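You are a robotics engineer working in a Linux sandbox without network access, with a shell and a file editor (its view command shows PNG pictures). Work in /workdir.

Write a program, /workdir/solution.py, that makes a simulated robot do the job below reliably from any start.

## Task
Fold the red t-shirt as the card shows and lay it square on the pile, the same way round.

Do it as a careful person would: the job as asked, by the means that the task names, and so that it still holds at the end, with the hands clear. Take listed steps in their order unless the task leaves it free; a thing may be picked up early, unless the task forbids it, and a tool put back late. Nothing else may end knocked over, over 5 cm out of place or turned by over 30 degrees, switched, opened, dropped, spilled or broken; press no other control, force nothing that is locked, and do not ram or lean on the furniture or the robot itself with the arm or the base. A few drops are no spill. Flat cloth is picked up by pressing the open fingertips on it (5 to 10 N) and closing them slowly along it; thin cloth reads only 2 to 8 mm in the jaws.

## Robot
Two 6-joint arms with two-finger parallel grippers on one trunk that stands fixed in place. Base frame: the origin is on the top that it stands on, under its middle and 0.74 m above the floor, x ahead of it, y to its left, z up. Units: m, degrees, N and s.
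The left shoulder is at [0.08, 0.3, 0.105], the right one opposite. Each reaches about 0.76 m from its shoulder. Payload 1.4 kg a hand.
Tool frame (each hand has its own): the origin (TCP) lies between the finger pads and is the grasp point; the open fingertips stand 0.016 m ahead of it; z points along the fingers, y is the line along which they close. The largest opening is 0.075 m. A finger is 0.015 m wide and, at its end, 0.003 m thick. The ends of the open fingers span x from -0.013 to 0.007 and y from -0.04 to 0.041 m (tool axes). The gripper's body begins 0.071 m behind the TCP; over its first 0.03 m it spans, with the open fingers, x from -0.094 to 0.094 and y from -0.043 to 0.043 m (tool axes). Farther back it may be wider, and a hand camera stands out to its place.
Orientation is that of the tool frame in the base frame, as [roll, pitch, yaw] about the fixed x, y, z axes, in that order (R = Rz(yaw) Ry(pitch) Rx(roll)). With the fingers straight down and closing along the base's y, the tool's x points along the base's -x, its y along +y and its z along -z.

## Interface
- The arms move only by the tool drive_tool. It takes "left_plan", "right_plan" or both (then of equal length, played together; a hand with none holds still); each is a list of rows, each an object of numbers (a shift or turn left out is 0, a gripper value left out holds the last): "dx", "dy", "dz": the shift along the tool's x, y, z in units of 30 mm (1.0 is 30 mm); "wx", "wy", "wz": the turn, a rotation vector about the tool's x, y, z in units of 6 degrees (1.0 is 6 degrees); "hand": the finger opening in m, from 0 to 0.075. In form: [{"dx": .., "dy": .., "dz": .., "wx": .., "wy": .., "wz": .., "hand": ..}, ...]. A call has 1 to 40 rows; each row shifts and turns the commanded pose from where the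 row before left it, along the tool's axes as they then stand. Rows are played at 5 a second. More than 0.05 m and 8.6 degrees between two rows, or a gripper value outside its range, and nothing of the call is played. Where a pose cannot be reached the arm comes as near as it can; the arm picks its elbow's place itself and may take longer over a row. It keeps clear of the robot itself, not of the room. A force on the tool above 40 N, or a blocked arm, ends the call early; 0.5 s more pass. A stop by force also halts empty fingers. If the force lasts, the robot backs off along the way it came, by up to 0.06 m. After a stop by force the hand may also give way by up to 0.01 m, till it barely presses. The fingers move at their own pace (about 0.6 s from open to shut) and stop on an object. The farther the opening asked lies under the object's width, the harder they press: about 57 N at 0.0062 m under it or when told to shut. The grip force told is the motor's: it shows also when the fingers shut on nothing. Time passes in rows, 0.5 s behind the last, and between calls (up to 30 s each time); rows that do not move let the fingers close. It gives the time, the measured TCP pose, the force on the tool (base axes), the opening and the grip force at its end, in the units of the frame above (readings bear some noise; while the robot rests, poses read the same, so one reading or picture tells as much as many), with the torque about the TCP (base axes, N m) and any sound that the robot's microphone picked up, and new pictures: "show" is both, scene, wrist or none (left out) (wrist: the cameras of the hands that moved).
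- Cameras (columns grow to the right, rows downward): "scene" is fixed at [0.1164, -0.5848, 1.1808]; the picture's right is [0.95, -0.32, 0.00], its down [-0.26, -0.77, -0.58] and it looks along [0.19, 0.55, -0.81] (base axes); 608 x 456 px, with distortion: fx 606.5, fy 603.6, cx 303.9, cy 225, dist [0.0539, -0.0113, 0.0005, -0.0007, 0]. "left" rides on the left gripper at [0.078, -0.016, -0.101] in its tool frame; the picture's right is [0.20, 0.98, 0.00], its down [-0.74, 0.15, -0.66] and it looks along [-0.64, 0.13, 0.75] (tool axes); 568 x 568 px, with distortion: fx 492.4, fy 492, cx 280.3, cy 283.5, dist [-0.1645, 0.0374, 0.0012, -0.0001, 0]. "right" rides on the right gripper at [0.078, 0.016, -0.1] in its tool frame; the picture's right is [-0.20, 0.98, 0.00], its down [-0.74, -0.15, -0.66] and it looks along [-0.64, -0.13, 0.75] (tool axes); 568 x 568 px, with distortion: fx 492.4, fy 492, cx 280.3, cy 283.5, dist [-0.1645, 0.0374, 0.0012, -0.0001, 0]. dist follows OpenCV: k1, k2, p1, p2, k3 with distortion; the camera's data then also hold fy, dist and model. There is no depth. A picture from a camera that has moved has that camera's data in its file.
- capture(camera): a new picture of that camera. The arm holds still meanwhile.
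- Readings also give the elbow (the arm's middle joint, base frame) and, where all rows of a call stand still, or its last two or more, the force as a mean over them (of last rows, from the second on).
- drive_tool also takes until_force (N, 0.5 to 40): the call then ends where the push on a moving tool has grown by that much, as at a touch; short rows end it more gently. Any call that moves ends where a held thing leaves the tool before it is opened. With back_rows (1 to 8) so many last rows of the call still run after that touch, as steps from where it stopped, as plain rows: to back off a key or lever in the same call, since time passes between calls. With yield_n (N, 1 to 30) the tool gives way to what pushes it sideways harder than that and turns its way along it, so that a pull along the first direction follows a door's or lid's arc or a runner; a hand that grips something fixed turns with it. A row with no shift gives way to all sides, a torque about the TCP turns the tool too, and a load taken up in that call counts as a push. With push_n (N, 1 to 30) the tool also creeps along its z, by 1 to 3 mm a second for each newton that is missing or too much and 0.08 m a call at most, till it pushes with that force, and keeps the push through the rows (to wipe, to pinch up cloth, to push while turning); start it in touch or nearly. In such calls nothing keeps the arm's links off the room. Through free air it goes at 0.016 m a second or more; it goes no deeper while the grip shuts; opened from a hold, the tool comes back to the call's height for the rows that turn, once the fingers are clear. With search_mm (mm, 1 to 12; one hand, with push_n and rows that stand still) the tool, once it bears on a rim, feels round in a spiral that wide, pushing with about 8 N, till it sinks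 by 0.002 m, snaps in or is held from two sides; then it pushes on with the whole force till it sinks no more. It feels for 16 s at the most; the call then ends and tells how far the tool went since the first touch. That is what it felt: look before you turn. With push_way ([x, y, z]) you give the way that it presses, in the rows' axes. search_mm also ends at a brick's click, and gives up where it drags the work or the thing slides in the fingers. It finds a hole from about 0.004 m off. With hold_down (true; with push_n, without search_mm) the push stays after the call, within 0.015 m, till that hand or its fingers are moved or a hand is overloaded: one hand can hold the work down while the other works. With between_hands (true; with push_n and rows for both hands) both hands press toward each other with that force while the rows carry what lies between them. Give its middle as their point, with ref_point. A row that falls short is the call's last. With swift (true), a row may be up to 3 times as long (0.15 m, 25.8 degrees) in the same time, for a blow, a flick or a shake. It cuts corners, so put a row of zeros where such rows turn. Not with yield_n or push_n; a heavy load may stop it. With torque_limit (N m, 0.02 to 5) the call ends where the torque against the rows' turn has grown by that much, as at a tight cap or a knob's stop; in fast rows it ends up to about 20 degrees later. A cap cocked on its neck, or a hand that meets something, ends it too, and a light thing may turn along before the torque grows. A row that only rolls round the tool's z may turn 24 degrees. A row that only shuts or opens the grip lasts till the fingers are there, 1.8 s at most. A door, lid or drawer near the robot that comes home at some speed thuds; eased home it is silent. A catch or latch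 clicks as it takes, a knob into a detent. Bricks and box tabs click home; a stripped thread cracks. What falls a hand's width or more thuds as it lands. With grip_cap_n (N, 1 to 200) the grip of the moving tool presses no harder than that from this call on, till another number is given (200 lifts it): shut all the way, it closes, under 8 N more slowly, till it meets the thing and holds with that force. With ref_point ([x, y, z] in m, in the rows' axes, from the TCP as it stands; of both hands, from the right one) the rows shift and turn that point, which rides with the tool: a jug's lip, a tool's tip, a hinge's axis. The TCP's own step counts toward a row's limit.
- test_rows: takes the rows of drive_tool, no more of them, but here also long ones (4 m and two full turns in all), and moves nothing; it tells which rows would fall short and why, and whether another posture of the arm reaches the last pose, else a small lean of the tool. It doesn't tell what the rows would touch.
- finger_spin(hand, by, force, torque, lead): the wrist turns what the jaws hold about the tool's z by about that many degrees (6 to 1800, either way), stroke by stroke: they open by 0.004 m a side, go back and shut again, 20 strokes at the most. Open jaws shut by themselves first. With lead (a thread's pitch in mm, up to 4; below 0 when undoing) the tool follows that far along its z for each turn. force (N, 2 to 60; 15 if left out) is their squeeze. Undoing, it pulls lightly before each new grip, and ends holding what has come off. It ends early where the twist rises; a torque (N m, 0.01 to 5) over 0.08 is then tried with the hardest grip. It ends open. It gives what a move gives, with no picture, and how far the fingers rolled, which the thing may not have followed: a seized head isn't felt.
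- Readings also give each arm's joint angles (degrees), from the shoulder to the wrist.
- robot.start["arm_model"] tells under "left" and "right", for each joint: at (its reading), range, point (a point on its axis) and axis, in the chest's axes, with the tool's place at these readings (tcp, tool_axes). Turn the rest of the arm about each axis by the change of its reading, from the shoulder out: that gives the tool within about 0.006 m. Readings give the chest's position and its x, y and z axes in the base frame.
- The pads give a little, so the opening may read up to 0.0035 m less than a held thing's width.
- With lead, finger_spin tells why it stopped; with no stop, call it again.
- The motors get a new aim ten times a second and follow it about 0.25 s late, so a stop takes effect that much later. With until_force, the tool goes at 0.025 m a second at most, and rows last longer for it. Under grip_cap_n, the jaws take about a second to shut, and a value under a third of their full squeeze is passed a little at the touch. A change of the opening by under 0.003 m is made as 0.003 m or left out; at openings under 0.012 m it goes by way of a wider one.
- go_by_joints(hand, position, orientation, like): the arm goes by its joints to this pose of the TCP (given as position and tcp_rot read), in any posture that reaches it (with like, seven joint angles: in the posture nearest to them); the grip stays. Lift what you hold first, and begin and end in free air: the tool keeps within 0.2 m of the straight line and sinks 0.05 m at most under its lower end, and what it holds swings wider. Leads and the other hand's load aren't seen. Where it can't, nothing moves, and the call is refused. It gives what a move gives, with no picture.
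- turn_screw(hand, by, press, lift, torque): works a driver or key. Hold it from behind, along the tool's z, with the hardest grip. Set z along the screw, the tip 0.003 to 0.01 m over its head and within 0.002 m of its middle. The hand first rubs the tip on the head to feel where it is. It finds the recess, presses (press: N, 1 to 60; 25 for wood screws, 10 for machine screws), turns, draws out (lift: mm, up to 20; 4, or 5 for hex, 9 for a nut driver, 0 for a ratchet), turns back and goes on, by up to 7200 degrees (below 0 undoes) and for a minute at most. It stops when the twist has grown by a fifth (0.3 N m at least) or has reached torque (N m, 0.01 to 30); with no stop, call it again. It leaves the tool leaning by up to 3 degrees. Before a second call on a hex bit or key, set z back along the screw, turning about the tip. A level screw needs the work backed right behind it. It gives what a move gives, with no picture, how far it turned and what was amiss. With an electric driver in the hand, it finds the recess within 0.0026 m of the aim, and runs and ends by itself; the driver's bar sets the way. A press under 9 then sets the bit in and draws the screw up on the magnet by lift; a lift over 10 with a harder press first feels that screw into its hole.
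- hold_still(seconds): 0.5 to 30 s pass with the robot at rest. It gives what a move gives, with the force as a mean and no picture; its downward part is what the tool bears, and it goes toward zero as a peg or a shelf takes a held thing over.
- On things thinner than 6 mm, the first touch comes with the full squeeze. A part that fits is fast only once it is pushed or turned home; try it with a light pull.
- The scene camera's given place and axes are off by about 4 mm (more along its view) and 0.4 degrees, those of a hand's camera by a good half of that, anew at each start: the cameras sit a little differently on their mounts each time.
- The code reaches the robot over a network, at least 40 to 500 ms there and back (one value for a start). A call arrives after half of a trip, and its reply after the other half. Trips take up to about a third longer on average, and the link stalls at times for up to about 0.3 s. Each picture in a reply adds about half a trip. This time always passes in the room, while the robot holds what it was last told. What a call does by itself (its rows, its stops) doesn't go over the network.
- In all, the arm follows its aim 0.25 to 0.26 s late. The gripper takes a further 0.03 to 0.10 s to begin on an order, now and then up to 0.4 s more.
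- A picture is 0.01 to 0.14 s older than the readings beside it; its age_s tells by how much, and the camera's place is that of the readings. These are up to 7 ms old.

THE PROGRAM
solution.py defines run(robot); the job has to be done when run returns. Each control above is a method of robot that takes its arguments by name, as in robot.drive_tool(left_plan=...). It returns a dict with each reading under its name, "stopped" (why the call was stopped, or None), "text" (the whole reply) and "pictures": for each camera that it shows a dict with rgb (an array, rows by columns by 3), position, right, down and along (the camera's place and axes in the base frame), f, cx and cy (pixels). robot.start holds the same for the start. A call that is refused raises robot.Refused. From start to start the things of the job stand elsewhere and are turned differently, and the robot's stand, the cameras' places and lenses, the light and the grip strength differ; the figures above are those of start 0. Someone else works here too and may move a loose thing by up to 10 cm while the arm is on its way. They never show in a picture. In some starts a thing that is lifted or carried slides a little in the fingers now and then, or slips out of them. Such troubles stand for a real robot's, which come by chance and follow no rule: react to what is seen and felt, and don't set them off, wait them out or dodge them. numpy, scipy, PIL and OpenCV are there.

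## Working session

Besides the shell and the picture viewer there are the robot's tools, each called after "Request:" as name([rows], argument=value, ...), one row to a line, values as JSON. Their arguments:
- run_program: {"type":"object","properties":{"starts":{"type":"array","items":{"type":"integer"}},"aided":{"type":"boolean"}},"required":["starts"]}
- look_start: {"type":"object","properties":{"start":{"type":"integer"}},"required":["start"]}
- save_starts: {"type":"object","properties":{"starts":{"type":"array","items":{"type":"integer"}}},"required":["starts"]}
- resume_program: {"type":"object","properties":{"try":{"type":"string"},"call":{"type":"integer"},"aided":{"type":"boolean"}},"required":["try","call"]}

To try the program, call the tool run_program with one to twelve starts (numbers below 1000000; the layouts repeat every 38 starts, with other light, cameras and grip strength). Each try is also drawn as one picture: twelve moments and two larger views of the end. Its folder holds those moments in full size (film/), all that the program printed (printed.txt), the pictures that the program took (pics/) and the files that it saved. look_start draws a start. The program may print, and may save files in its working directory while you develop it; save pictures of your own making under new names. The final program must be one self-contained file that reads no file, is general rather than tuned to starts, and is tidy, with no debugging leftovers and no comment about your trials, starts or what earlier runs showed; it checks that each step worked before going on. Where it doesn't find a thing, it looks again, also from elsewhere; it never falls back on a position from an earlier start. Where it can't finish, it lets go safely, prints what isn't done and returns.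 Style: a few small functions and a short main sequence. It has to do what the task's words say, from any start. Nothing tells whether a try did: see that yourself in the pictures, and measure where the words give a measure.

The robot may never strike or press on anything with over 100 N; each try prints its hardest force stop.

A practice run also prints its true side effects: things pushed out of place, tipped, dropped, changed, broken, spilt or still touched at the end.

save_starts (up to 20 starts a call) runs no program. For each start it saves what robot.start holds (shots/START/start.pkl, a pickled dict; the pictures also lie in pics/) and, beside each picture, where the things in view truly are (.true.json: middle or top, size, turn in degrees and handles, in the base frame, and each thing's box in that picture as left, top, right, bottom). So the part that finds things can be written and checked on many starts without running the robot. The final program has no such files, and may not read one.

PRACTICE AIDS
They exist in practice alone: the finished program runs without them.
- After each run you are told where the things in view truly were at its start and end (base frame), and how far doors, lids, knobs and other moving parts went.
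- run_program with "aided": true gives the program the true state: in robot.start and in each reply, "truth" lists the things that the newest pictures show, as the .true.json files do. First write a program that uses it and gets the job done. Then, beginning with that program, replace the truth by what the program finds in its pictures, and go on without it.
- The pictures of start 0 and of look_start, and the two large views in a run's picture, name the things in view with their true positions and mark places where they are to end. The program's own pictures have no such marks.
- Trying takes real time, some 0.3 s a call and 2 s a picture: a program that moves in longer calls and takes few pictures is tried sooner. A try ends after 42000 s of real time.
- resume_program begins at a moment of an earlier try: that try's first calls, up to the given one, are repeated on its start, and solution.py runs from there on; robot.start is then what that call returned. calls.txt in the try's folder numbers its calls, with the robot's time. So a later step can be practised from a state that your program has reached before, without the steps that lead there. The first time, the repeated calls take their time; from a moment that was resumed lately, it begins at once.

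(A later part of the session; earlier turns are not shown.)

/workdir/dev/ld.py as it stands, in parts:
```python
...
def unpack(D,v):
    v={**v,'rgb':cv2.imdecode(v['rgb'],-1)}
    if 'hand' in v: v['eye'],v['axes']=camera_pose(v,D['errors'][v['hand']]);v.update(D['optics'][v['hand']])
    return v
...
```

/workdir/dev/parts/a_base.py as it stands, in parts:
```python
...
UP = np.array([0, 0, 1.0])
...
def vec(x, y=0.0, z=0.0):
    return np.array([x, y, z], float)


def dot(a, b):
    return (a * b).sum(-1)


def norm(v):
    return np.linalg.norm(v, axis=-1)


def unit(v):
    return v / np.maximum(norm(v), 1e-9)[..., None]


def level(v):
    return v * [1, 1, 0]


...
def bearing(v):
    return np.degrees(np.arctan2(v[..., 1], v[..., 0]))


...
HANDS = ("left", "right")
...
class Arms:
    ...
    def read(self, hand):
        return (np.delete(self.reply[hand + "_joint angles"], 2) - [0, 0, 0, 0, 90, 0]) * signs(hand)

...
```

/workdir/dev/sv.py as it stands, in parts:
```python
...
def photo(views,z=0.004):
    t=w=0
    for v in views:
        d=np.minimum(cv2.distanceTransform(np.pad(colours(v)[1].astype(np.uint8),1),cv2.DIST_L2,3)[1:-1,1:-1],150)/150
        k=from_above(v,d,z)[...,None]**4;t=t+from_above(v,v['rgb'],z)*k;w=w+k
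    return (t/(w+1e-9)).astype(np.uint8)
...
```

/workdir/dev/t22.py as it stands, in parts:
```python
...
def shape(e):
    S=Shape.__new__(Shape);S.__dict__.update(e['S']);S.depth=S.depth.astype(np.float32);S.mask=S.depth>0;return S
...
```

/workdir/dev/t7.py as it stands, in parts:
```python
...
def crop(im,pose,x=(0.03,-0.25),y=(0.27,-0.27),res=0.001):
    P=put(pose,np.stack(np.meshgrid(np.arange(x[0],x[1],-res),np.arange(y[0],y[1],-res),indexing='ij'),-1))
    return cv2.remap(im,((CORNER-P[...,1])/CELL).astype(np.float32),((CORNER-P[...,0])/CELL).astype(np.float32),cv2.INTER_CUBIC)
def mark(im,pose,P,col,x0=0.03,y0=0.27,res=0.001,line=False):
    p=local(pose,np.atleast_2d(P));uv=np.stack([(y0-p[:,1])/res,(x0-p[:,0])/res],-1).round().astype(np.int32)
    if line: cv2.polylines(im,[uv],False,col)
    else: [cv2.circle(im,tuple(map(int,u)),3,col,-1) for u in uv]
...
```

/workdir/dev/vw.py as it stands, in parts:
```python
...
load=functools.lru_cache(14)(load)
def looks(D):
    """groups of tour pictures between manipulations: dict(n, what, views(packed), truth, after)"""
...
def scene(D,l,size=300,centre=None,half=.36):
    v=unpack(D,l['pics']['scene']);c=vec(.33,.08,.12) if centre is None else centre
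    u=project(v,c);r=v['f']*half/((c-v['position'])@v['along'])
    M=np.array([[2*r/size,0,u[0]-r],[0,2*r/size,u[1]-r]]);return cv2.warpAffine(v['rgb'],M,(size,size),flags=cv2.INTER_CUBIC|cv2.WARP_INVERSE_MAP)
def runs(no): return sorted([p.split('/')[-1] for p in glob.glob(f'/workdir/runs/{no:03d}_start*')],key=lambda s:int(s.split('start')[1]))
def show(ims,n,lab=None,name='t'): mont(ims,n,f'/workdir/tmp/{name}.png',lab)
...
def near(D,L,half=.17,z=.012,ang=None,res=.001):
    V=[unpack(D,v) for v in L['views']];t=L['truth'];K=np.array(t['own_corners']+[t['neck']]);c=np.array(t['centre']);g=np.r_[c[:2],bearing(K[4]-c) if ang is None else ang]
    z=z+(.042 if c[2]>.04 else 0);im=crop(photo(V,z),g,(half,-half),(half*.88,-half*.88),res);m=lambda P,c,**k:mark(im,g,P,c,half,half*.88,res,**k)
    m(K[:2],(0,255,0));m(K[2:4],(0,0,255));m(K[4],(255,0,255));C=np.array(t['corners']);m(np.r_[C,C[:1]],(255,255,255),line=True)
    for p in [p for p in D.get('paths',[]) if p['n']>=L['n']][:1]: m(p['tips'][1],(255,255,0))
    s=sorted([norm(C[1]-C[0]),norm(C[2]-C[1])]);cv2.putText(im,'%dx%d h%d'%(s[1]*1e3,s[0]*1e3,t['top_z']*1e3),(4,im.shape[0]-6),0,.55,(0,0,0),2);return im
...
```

View /workdir/tmp/t.png

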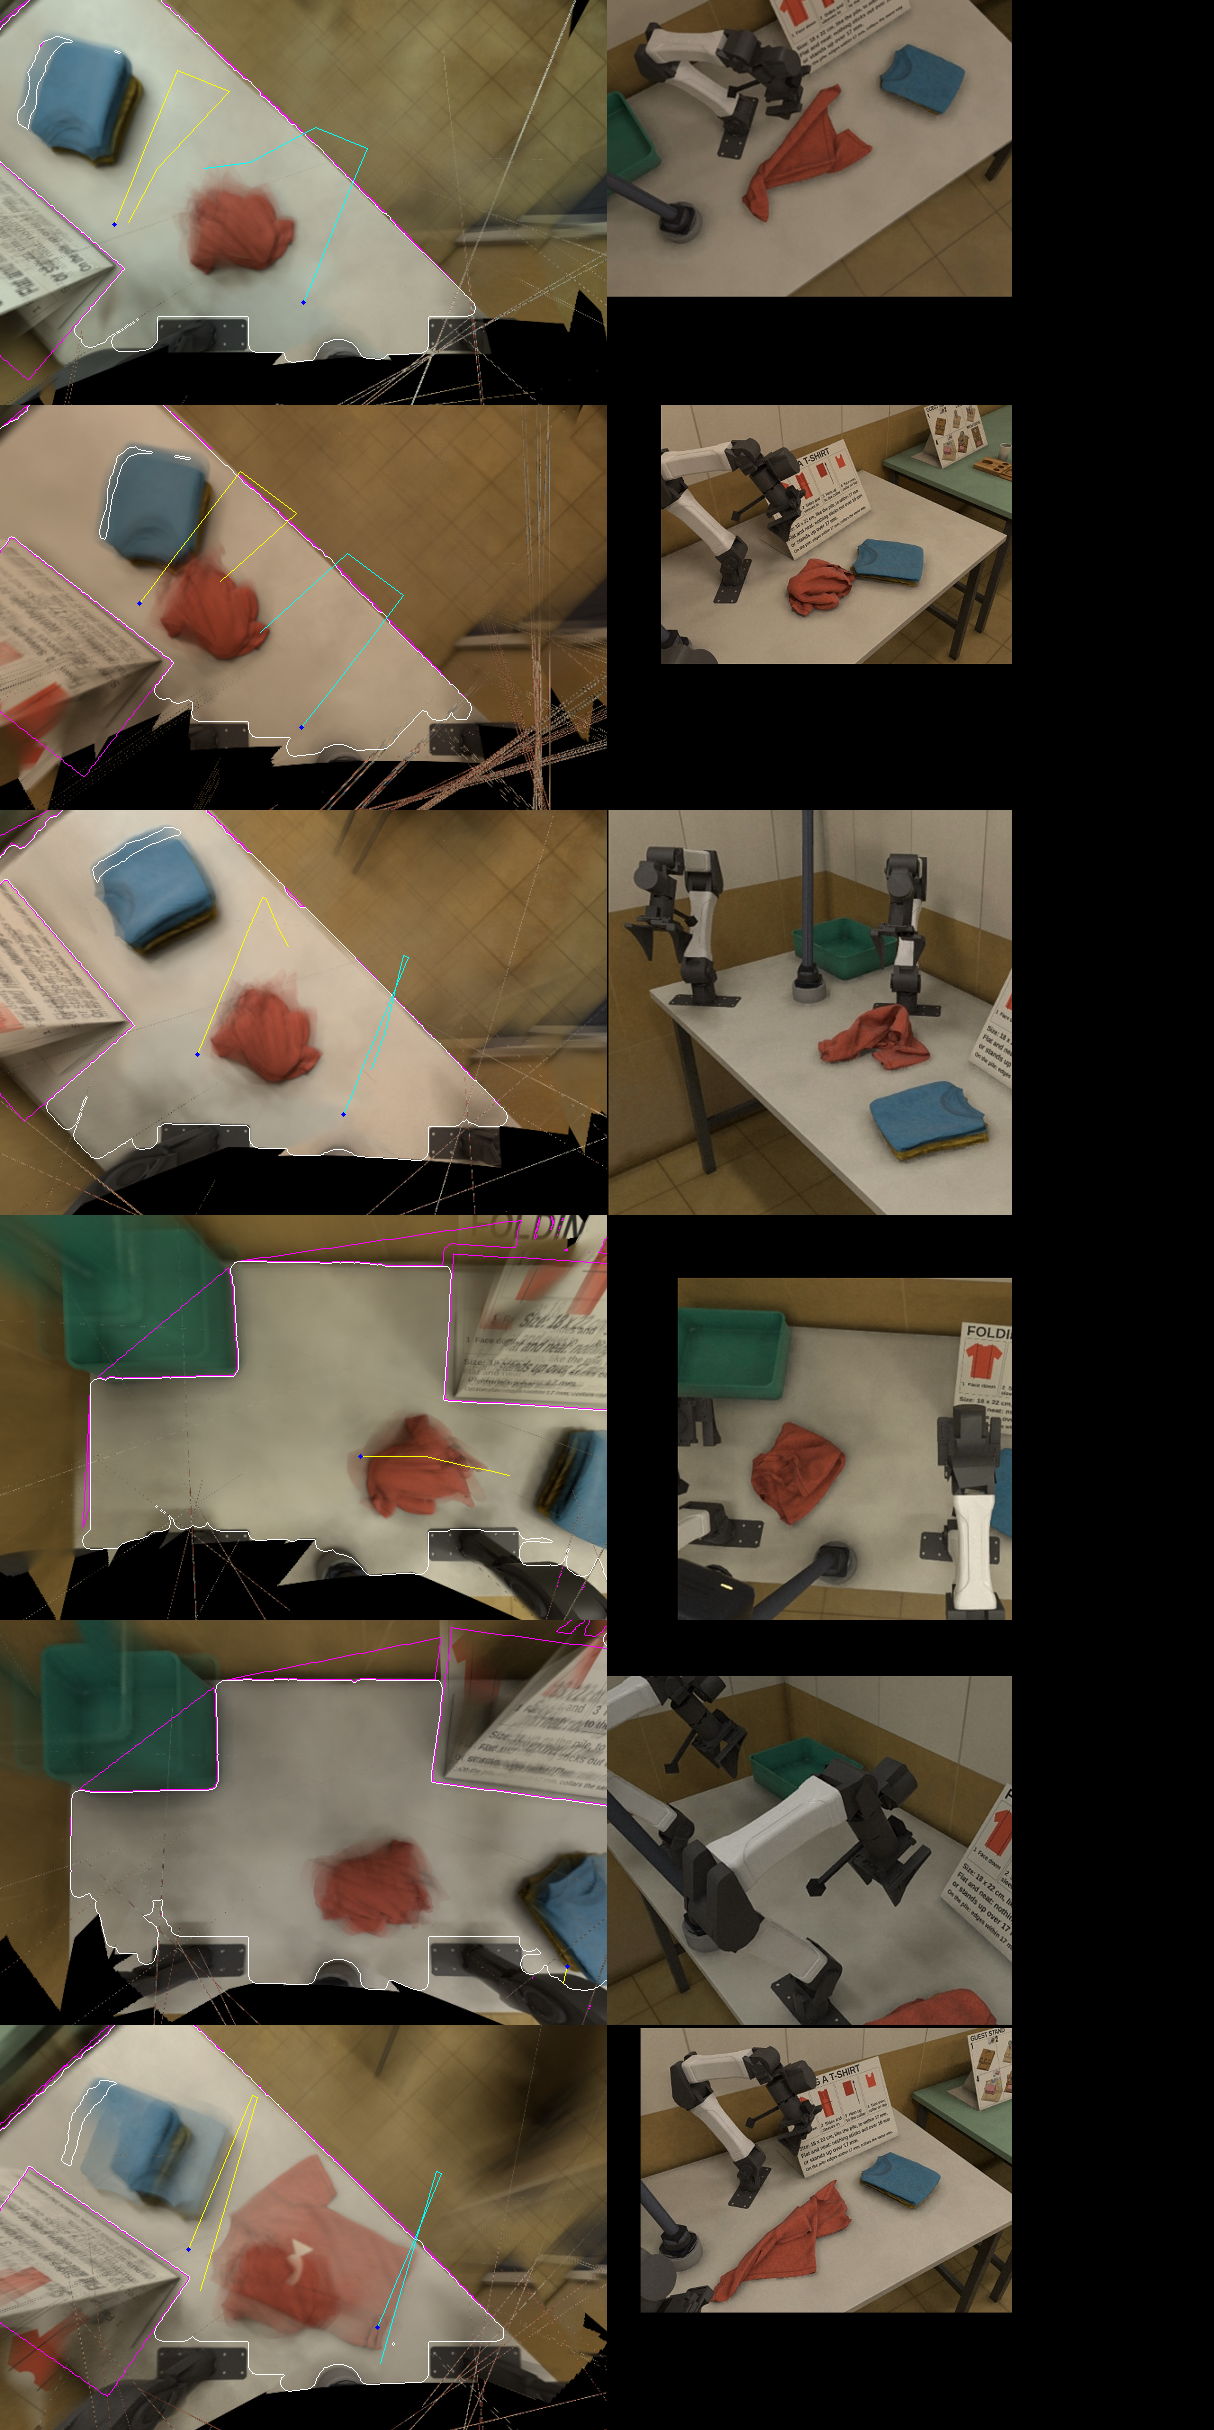

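```bash
cd /workdir/dev; which gcc cc tcc clang g++; python3 -c "import numba" ; cat > t40.py <<'E'
# scene frames between two looks: run start:look ...
from vw import *
no=int(sys.argv[1]);n=int(sys.argv[2]);ims=[];lab=[]
for a in sys.argv[3:]:
    s,k=map(int,a.split(':'));D=load(f'{no:03d}_start{s}');Ls=looks(D);a,b=Ls[k]['n'],Ls[k+1]['n'] if k+1<len(Ls) else 1e9
    F=[l for l in D['log'] if a<=l['n']<b and 'scene' in l['pics']][:n]
    ims+=[scene(D,l,300,vec(.36,.08,.14),.33) for l in F];lab+=['%d #%d'%(s,l['n']) for l in F];ims+=[ims[0]*0]*(n-len(F));lab+=['']*(n-len(F))
show(ims,n,lab)
E
python3 t40.py 36 6 157:1 157:2 182:3 182:4 171:3
```

```text
which: no gcc in (/usr/local/sbin:/usr/local/bin:/usr/sbin:/usr/bin:/sbin:/bin)
which: no cc in (/usr/local/sbin:/usr/local/bin:/usr/sbin:/usr/bin:/sbin:/bin)
which: no tcc in (/usr/local/sbin:/usr/local/bin:/usr/sbin:/usr/bin:/sbin:/bin)
which: no clang in (/usr/local/sbin:/usr/local/bin:/usr/sbin:/usr/bin:/sbin:/bin)
which: no g++ in (/usr/local/sbin:/usr/local/bin:/usr/sbin:/usr/bin:/sbin:/bin)
Traceback (most recent call last):
  File "<string>", line 1, in <module>
    import numba
ModuleNotFoundError: No module named 'numba'
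```

View /workdir/tmp/t.png

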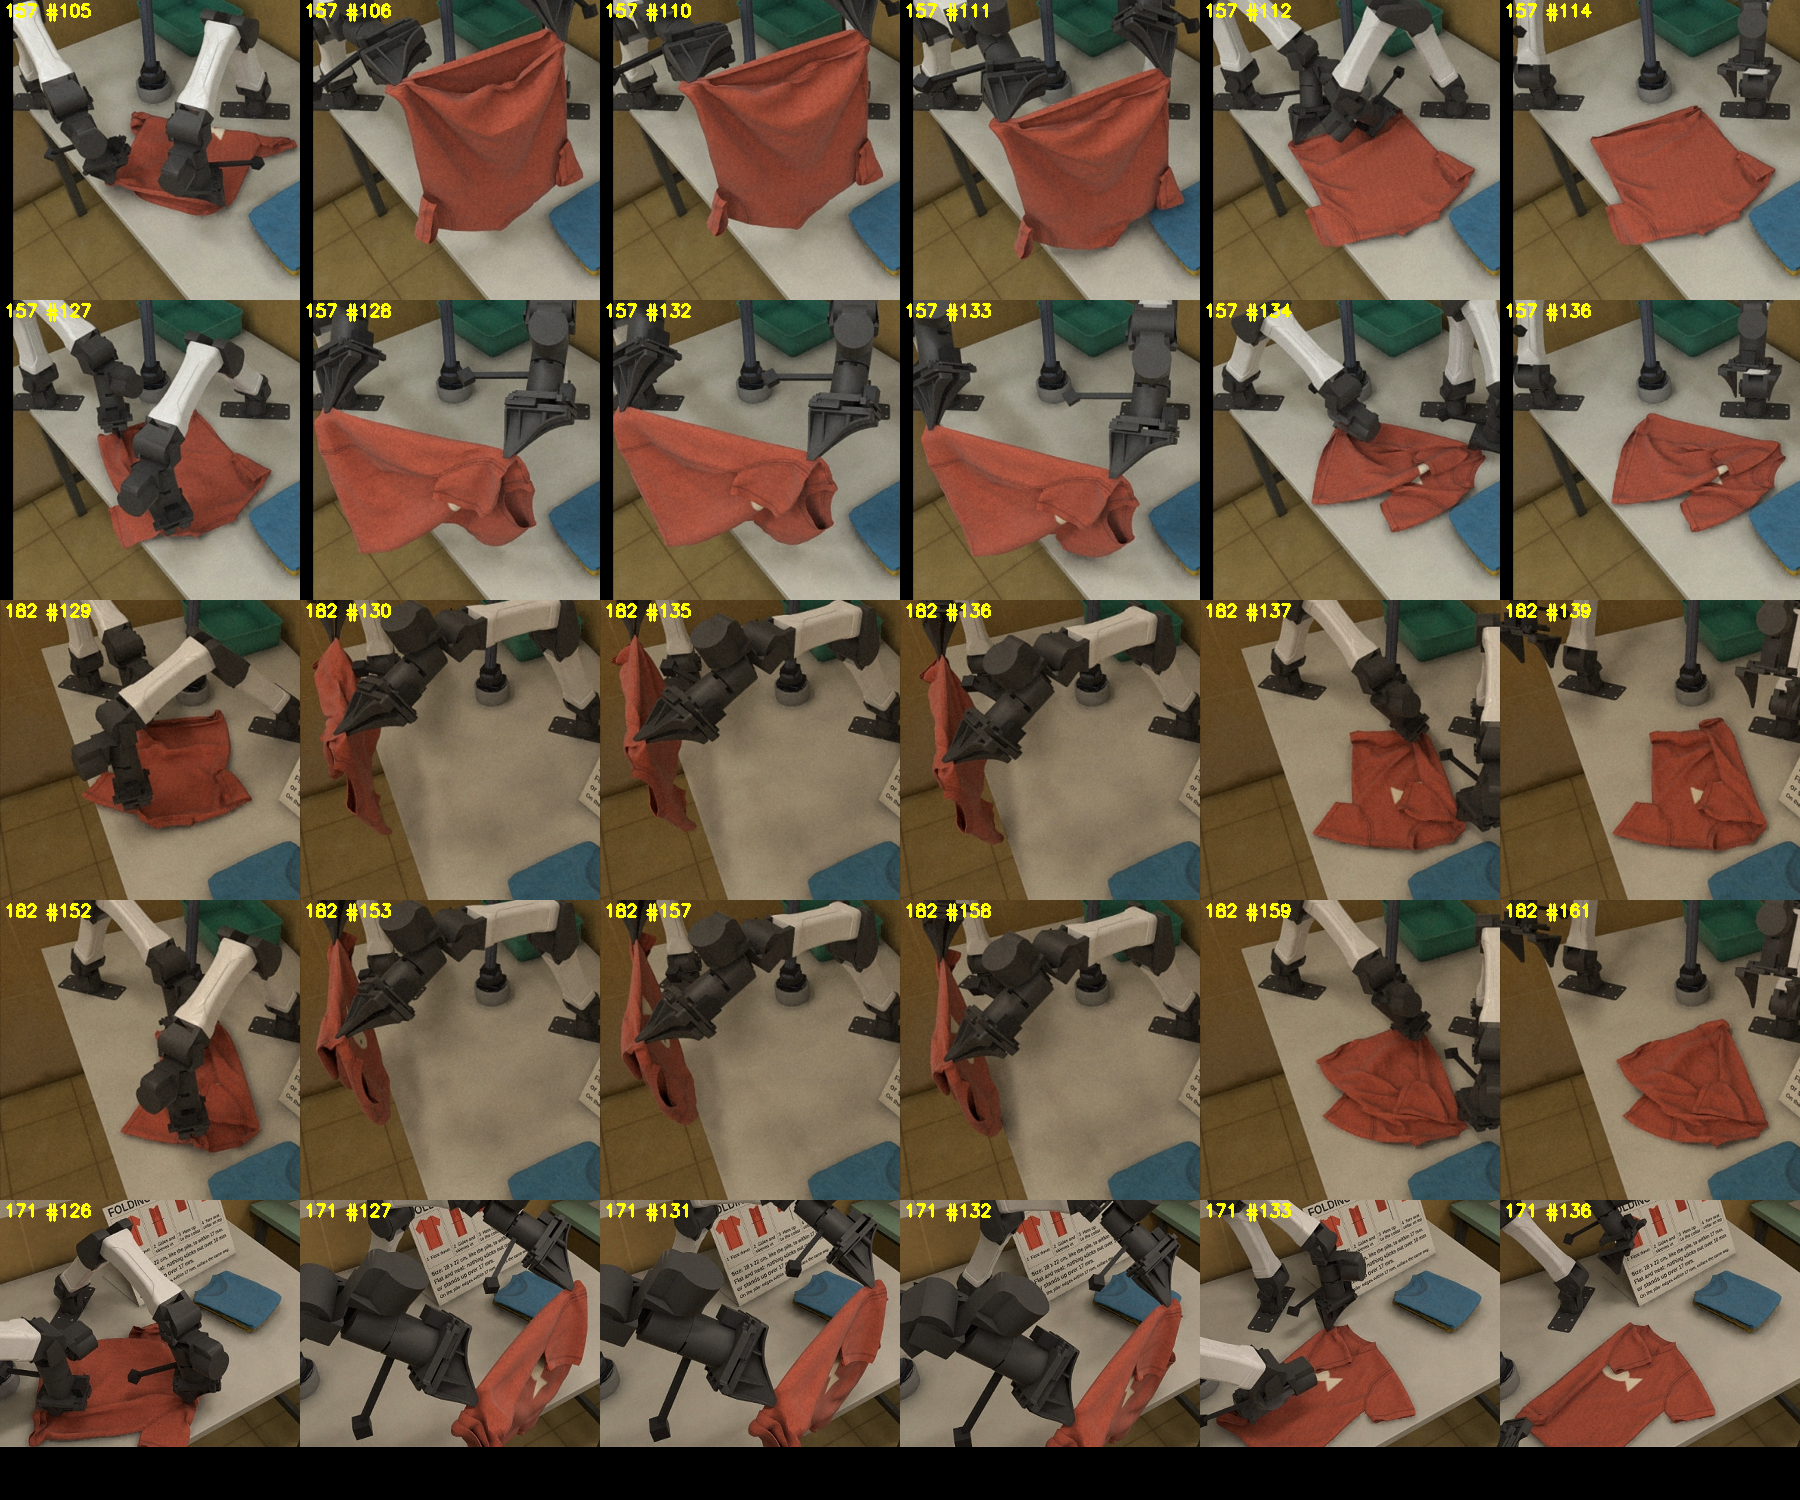

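```bash
cd /workdir/dev; cat > t41.py <<'E'
import glob,re,sys
for no in sys.argv[1:]:
  for f in sorted(glob.glob(f'/workdir/runs/{no}_start*/notes.txt')):
    L=open(f).read().split('\n');out=[]
    for i,l in enumerate(L):
        if 'pinch<hang_and_lay<lay_over' in l and l.split()[1].startswith('pinch'):
            o=re.findall(r' o0\.0*(\d+)',l);t=[x for x in L[i:i+14] if x.startswith('    tighten')];m=[x for x in L[i:i+45] if 'fit<half_frame' in x];h=[x for x in L[i:i+48] if 'half_frame<' in x]
            out.append('%s t%s m%s %s'%('/'.join(o),t[0].split()[-1][1:] if t else '',m[0].split()[-1][1:4] if m else '','E' if h and 'even True' in h[0] else '-'))
    if out: print(f.split('/')[3].replace('_start',':'),' | '.join(out))
E
python3 t41.py 033 034 035 036
```

```text
034:87 69/30 t.362 m.39 -
035:114 21/38 t.305 m.63 -
035:117 25/37 t.348 m.25 E | 30/30 t.36 m.17 E
035:127 32/30 t.352 m.22 E | 32/40 t.354 m.14 E
035:130 32/38 t.325 m.40 -
035:134 30/43 t.334 m.31 - | 25/32 t.344 m.32 - | 30/37 t.341 m.28 E | 30/45 t.356 m.35 - | 32/27 t.356 m.28 E | 32/43 t.352 m -
035:148 31/31 t.366 m.25 E
035:151 32/40 t.353 m.20 E | 28/34 t.353 m.22 - | 28/28 t.348 m.19 E | 28/34 t.352 m.32 - | 32/30 t.345 m.29 E | 30/34 t.353 m -
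036:152 32/38 t.35 m.26 E | 26/32 t.356 m.27 E
036:153 36/29 t.364 m.24 E | 36/34 t.37 m.28 E
036:157 31/37 t.346 m.68 - | 27/34 t.26 m.64 -
036:158 33/36 t.371 m.32 E | 30/30 t.37 m.26 E
036:163 34/31 t.359 m.37 E
036:165 47/36 t.353 m -
036:171 27/36 t.32 m.56 -
036:180 32/29 t.324 m.46 E | 31/34 t.33 m.43 - | 34/41 t.328 m.31 E | 31/40 t.353 m.25 E
036:182 46/32 t.315 m.39 E | 28/32 t.316 m.79 - | 46/38 t.244 m.03 -
036:186 30/38 t.347 m.35 E
```

```bash
cd /workdir/dev; cat > t41.py <<'E'
import glob,re,sys
for no in sys.argv[1:]:
  for f in sorted(glob.glob(f'/workdir/runs/{no}_start*/notes.txt')):
    L=open(f).read().split('\n');out=[]
    for i,l in enumerate(L):
        if 'pinch<hang_and_lay<lay_over' in l and l.split()[1].startswith('pinch'):
            o=re.findall(r' o0\.0*(\d+)',l);t=[x for x in L[i:i+14] if x.startswith('    tighten')];m=[x for x in L[i:i+45] if 'fit<half_frame' in x];h=[x for x in L[i:i+48] if 'half_frame<' in x]
            z=re.findall(r' e\[[^]]*, (-?\d+)\] F\[[^]]*, (-?\d+)\]',L[i-1])
            out.append('z%s %s t%s m%s %s'%(' '.join('%s:%s'%k for k in z),'/'.join(o),t[0].split()[-1][1:] if t else '',m[0].split()[-1][1:4] if m else '','E' if h and 'even True' in h[0] else '-'))
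    if out: print(f.split('/')[3].replace('_start',':'),' | '.join(out))
E
python3 t41.py 035 036; grep -A2 -B2 '^#127 ' ../runs/036_start157/notes.txt | cut -c1-200; python3 - <<'E'
import glob,re
for f in sorted(glob.glob('/workdir/runs/036_start*/notes.txt'))[:7]:
    t=0;o=[]
    for l in open(f):
        m=re.search(r'real=(\d+)',l)
        if m:
            t+=int(m[1])
            if l.split()[1].startswith('pinch<'): o.append('%d:%s'%(t/60,m[1]))
    print(f[-13:-10],*o,'end',t//60)
E
```

```text
035:114 z1:12 6:18 21/38 t.305 m.63 -
035:117 z3:14 3:16 25/37 t.348 m.25 E | z1:13 3:15 30/30 t.36 m.17 E
035:127 z1:12 3:12 32/30 t.352 m.22 E | z-1:10 2:13 32/40 t.354 m.14 E
035:130 z4:14 4:12 32/38 t.325 m.40 -
035:134 z1:11 2:12 30/43 t.334 m.31 - | z1:12 2:13 25/32 t.344 m.32 - | z2:11 4:13 30/37 t.341 m.28 E | z1:12 2:11 30/45 t.356 m.35 - | z1:13 2:10 32/27 t.356 m.28 E | z1:12 2:10 32/43 t.352 m -
035:148 z4:8 7:18 31/31 t.366 m.25 E
035:151 z-2:9 4:14 32/40 t.353 m.20 E | z-1:8 3:13 28/34 t.353 m.22 - | z-1:10 3:12 28/28 t.348 m.19 E | z0:8 3:13 28/34 t.352 m.32 - | z-1:10 3:16 32/30 t.345 m.29 E | z-1:11 3:13 30/34 t.353 m -
036:152 z2:12 4:14 32/38 t.35 m.26 E | z-1:8 3:15 26/32 t.356 m.27 E
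036:153 z4:14 4:15 36/29 t.364 m.24 E | z1:12 2:12 36/34 t.37 m.28 E
036:157 z4:14 5:14 31/37 t.346 m.68 - | z2:14 5:14 27/34 t.26 m.64 -
036:158 z3:10 1:11 33/36 t.371 m.32 E | z1:10 -1:10 30/30 t.37 m.26 E
036:163 z5:13 3:12 34/31 t.359 m.37 E
036:165 z2:12 2:14 47/36 t.353 m -
036:171 z4:10 3:12 27/36 t.32 m.56 -
036:180 z0:8 4:15 32/29 t.324 m.46 E | z0:9 4:15 31/34 t.33 m.43 - | z0:10 5:16 34/41 t.328 m.31 E | z-2:11 3:17 31/40 t.353 m.25 E
036:182 z2:12 5:17 46/32 t.315 m.39 E | z3:12 4:14 28/32 t.316 m.79 - | z2:11 4:11 46/38 t.244 m.03 -
036:186 z5:13 7:19 30/38 t.347 m.35 E
    strayed<press_on 0.003000000026077032
#126 press_on<pinch<hang_and_lay t=272 real=22 rows=5 l[468, 134, 4] e[-1, -2, 4] F[0, 0, 14] o0.0357 r[202, -35, 5] e[1, 3, 5] F[-2, -2, 14] o0.0445
#127 pinch<hang_and_lay<lay_over t=278 real=171 rows=3 l[467, 134, 15] e[-2, -2, -5] F[-2, 1, -1] o0.0031 r[203, -38, 18] e[1, 0, -1] F[1, 0, -2] o0.0037
#128 carry<hang_and_lay<lay_over t=281 real=59 rows=12 l[563, 248, 349] e[2, 2, -9] F[-6, -1, -6] o0.0027 r[481, -61, 354] e[3, 1, -4] F[-4, -4, -6] o0.0037
#129 tighten<hang_and_lay<lay_over t=282 real=12 rows=1 l[563, 255, 352] e[0, 1, -6] F[-3, -1, -6] o0.0027 r[478, -67, 351] e[2, 2, -7] F[-1, 1, -1] o0.0037
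152 7:267 22:251 34:34 44:174 52:122 59:37 65:53 67:52 69:32 79:36 end 86
153 5:176 15:35 25:155 34:146 43:53 48:49 65:258 end 78
156 end 38
157 5:191 15:34 24:171 34:136 41:37 52:103 61:64 end 68
158 3:56 26:34 34:130 42:75 49:40 53:30 70:68 end 81
163 3:112 17:51 26:47 35:129 44:48 48:44 end 72
165 4:162 17:225 31:180 39:41 50:152 end 54
```

```bash
cd /workdir/dev; cat > t42.py <<'E'
# zoom on hem: run n start:looks
from vw import *
no=int(sys.argv[1]);ims=[];lab=[]
for a in sys.argv[3:]:
    s=int(a.split(':')[0]);D=load(f'{no:03d}_start{s}');Ls=looks(D)
    for i in map(int,a.split(':')[1].split(',')):
        L=Ls[i];V=[unpack(D,v) for v in L['views']];t=L['truth'];K=np.array(t['own_corners']+[t['neck']]);h=K[:2].mean(0);g=np.r_[((h+K[4])/2)[:2],bearing(K[4]-h)]
        im=crop(photo(V,.005,12),g,(.24,-.24),(.2,-.2),.0011);im=np.clip((im.astype(float)-30)*1.5,0,255).astype(np.uint8);m=lambda P,c:mark(im,g,P,c,.24,.2,.0011)
        m(K[:2],(0,255,0));m(K[4],(255,0,255))
        for p in [p for p in D.get('paths',[]) if p['n']>=L['n']][:1]: m(p['tips'][1],(255,255,0))
        ims.append(im);lab.append('%d/%d L%.3f'%(s,i,norm(K[4]-h)))
show(ims,int(sys.argv[2]),lab)
E
python3 t42.py 36 5 180:3,4,5,6,7 171:3,4 182:3,4 157:2 158:2,3 152:4,5 153:2
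```

```text
(no output)
```

View /workdir/tmp/t.png

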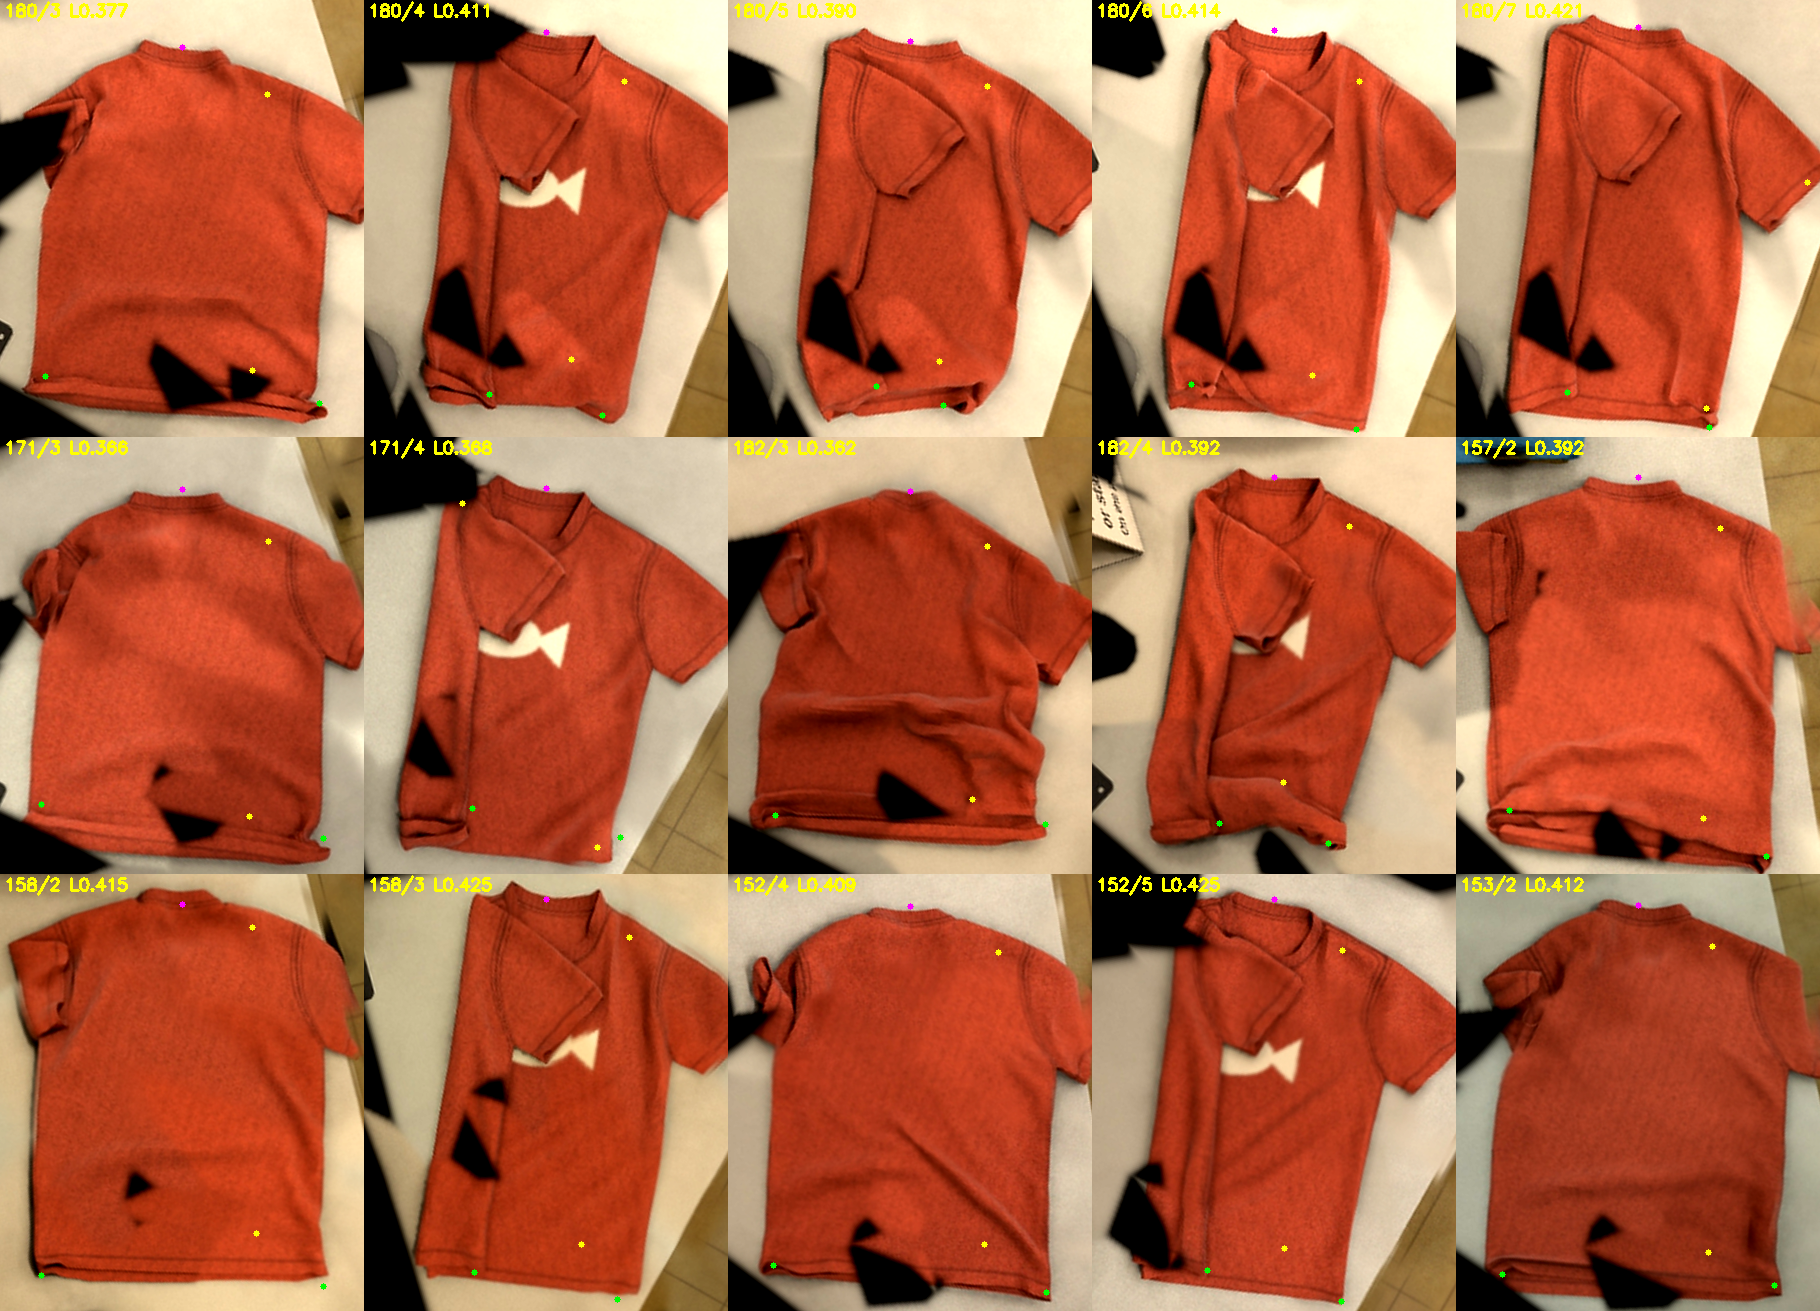

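```bash
cd /workdir/dev; cat > t43.py <<'E'
from vw import *
for r in sum([runs(int(a)) for a in sys.argv[1:]],[]):
    D=load(r);log=D['log'];Ls=looks(D)
    for i,l in enumerate(log):
        if l['names'][:3]==['pinch','hang_and_lay','lay_by_hem']:
            j=next((j for j in range(i,len(log)) if log[j]['names'][0]=='let_go'),None)
            if not j or j-i>16: continue
            b=[L for L in Ls if L['n']<l['n']][-1];a=[L for L in Ls if L['n']>l['n']]
            if not a: continue
            K=np.array(b['truth']['own_corners']);K2=np.array(a[0]['truth']['own_corners']+[a[0]['truth']['neck']]);o=unit(level(np.cross(K[0]-K[1],UP)));o*=np.sign(dot(o,K[0]-np.array(b['truth']['centre'])))
            u=unit(level(K2[4]-K2[:2].mean(0)));s=''
            for h in HANDS:
                p,R=log[i-1]['tips'][h];q,Q=log[j-1]['tips'][h];t=Q@R.T@o
                s+=' | bite %2d tab up %3d z%2d o%2d'%(1e3*dot(K[0]-p,o),np.degrees(np.arctan2(t[2],dot(t,u))),q[2]*1e3,0)
            print(r[1:3],r[9:],'L %.3f'%norm(K2[4]-K2[:2].mean(0)),s)
E
python3 t43.py 35 36
```

```text
35 114 L 0.288  | bite 293 tab up -128 z12 o 0 | bite 266 tab up 145 z10 o 0
35 114 L 0.342  | bite 312 tab up -133 z10 o 0 | bite 188 tab up 170 z 8 o 0
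35 117 L 0.411  | bite 11 tab up -17 z 9 o 0 | bite 10 tab up  28 z11 o 0
35 120 L 0.312  | bite 193 tab up -161 z 7 o 0 | bite 91 tab up 133 z 9 o 0
35 127 L 0.405  | bite -2 tab up -17 z10 o 0 | bite  0 tab up  27 z10 o 0
35 130 L 0.353  | bite 21 tab up -15 z10 o 0 | bite 17 tab up  30 z13 o 0
35 133 L 0.184  | bite 303 tab up -159 z11 o 0 | bite 260 tab up 145 z10 o 0
35 133 L 0.184  | bite 242 tab up 164 z12 o 0 | bite 244 tab up 156 z10 o 0
35 134 L 0.365  | bite 17 tab up  22 z 7 o 0 | bite 15 tab up  31 z11 o 0
35 148 L 0.391  | bite 21 tab up -18 z 9 o 0 | bite 15 tab up  25 z13 o 0
35 151 L 0.408  | bite 13 tab up -28 z 6 o 0 | bite 16 tab up  24 z 9 o 0
36 152 L 0.409  | bite 19 tab up -18 z 7 o 0 | bite 12 tab up  34 z 7 o 0
36 153 L 0.412  | bite 10 tab up -18 z11 o 0 | bite 10 tab up  25 z10 o 0
36 157 L 0.392  | bite 13 tab up -21 z14 o 0 | bite 20 tab up  27 z 8 o 0
36 157 L 0.269  | bite -42 tab up 161 z11 o 0 | bite 23 tab up -166 z11 o 0
36 158 L 0.415  | bite  7 tab up -19 z 9 o 0 | bite -1 tab up  28 z 7 o 0
36 163 L 0.369  | bite -3 tab up -21 z 8 o 0 | bite  0 tab up  27 z11 o 0
36 163 L 0.356  | bite 10 tab up 158 z 9 o 0 | bite 17 tab up -151 z 9 o 0
36 165 L 0.410  | bite  0 tab up -32 z 5 o 0 | bite  2 tab up  19 z 9 o 0
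36 171 L 0.366  | bite 23 tab up -15 z12 o 0 | bite 18 tab up  26 z 8 o 0
36 180 L 0.377  | bite 12 tab up -18 z 8 o 0 | bite 13 tab up  25 z10 o 0
36 182 L 0.362  | bite  7 tab up -18 z 6 o 0 | bite 19 tab up  22 z11 o 0
36 186 L 0.376  | bite 22 tab up -39 z11 o 0 | bite 18 tab up  28 z11 o 0
```

```bash
cd /workdir/dev; cat > t44.py <<'E'
# packet, on pile first, final
from vw import *
no=int(sys.argv[1]);ims=[];lab=[]
for s in map(int,sys.argv[2:]):
    D=load(f'{no:03d}_start{s}');Ls=looks(D);on=[i for i,L in enumerate(Ls) if L['truth'] and L['truth']['centre'][2]>.04];k=[i for i,L in enumerate(Ls) if L['after']=='hem'][-1]
    for i in [k]+([on[0]-1,on[0],on[-1]] if on else [len(Ls)-1]*3):
        ims.append(near(D,Ls[i],.16,res=.0009));lab.append('%d/%d %s'%(s,i,Ls[i]['after']))
    l=[l for l in D['log'] if 'scene' in l['pics']][-1];ims.append(scene(D,l,ims[-1].shape[0],np.array(Ls[-1]['truth']['centre']),.17));lab.append('')
show(ims,5,lab)
E
python3 t44.py 36 180 158 152 153 186; for s in 180 158 152 153 186; do echo $s; grep 'packet_frame<\|relief' ../runs/036_start$s/notes.txt | awk '{$1="";printf "%s;",$0}' | sed 's/\[[-0-9., ]*, [-0-9.]*, [-0-9.]*\] \[/[/g' | cut -c1-330; echo; done
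```

```text
180
 [0.224, 0.177] out 0.008; [0.228, 0.179] out 0.01; [0.227, 0.179] out 0.009; [0.241, 0.173] out 0.005;

158
 [0.216, 0.176] out 0.007; [0.213, 0.169] out 0.011; [0.214, 0.17] out 0.01; [0.233, 0.172] out 0.013; [0.012, 0.03, 0.038, 0.042]; [0.236, 0.172] out 0.011; [0.237, 0.173] out 0.013; [0.231, 0.172] out 0.013;

152
 [0.209, 0.177] out 0.007; [0.21, 0.177] out 0.007; [0.21, 0.176] out 0.007; [0.225, 0.181] out 0.013; [0.006, 0.02, 0.028, 0.032]; [0.224, 0.181] out 0.008; [0.225, 0.175] out 0.008; [0.219, 0.176] out 0.007;

153
 [0.218, 0.181] out 0.008; [0.222, 0.18] out 0.011; [0.22, 0.179] out 0.011; [0.23, 0.18] out 0.008; [0.008, 0.02, 0.034, 0.038]; [0.231, 0.182] out 0.005; [0.223, 0.179] out 0.005; [0.216, 0.179] out 0.007; [0.216, 0.178] out 0.005;

186
 [0.214, 0.192] out 0.016; [0.219, 0.193] out 0.013; [0.219, 0.193] out 0.013; [0.223, 0.196] out 0.008; [0.012, 0.024, 0.036, 0.04]; [0.222, 0.198] out 0.008; [0.222, 0.198] out 0.008; [0.228, 0.197] out 0.006; [0.226, 0.198] out 0.007; [0.227, 0.198] out 0.008; [0.227, 0.195] out 0.008; [0.227, 0.198] out 0.01; [0.229, 0.197] 
```

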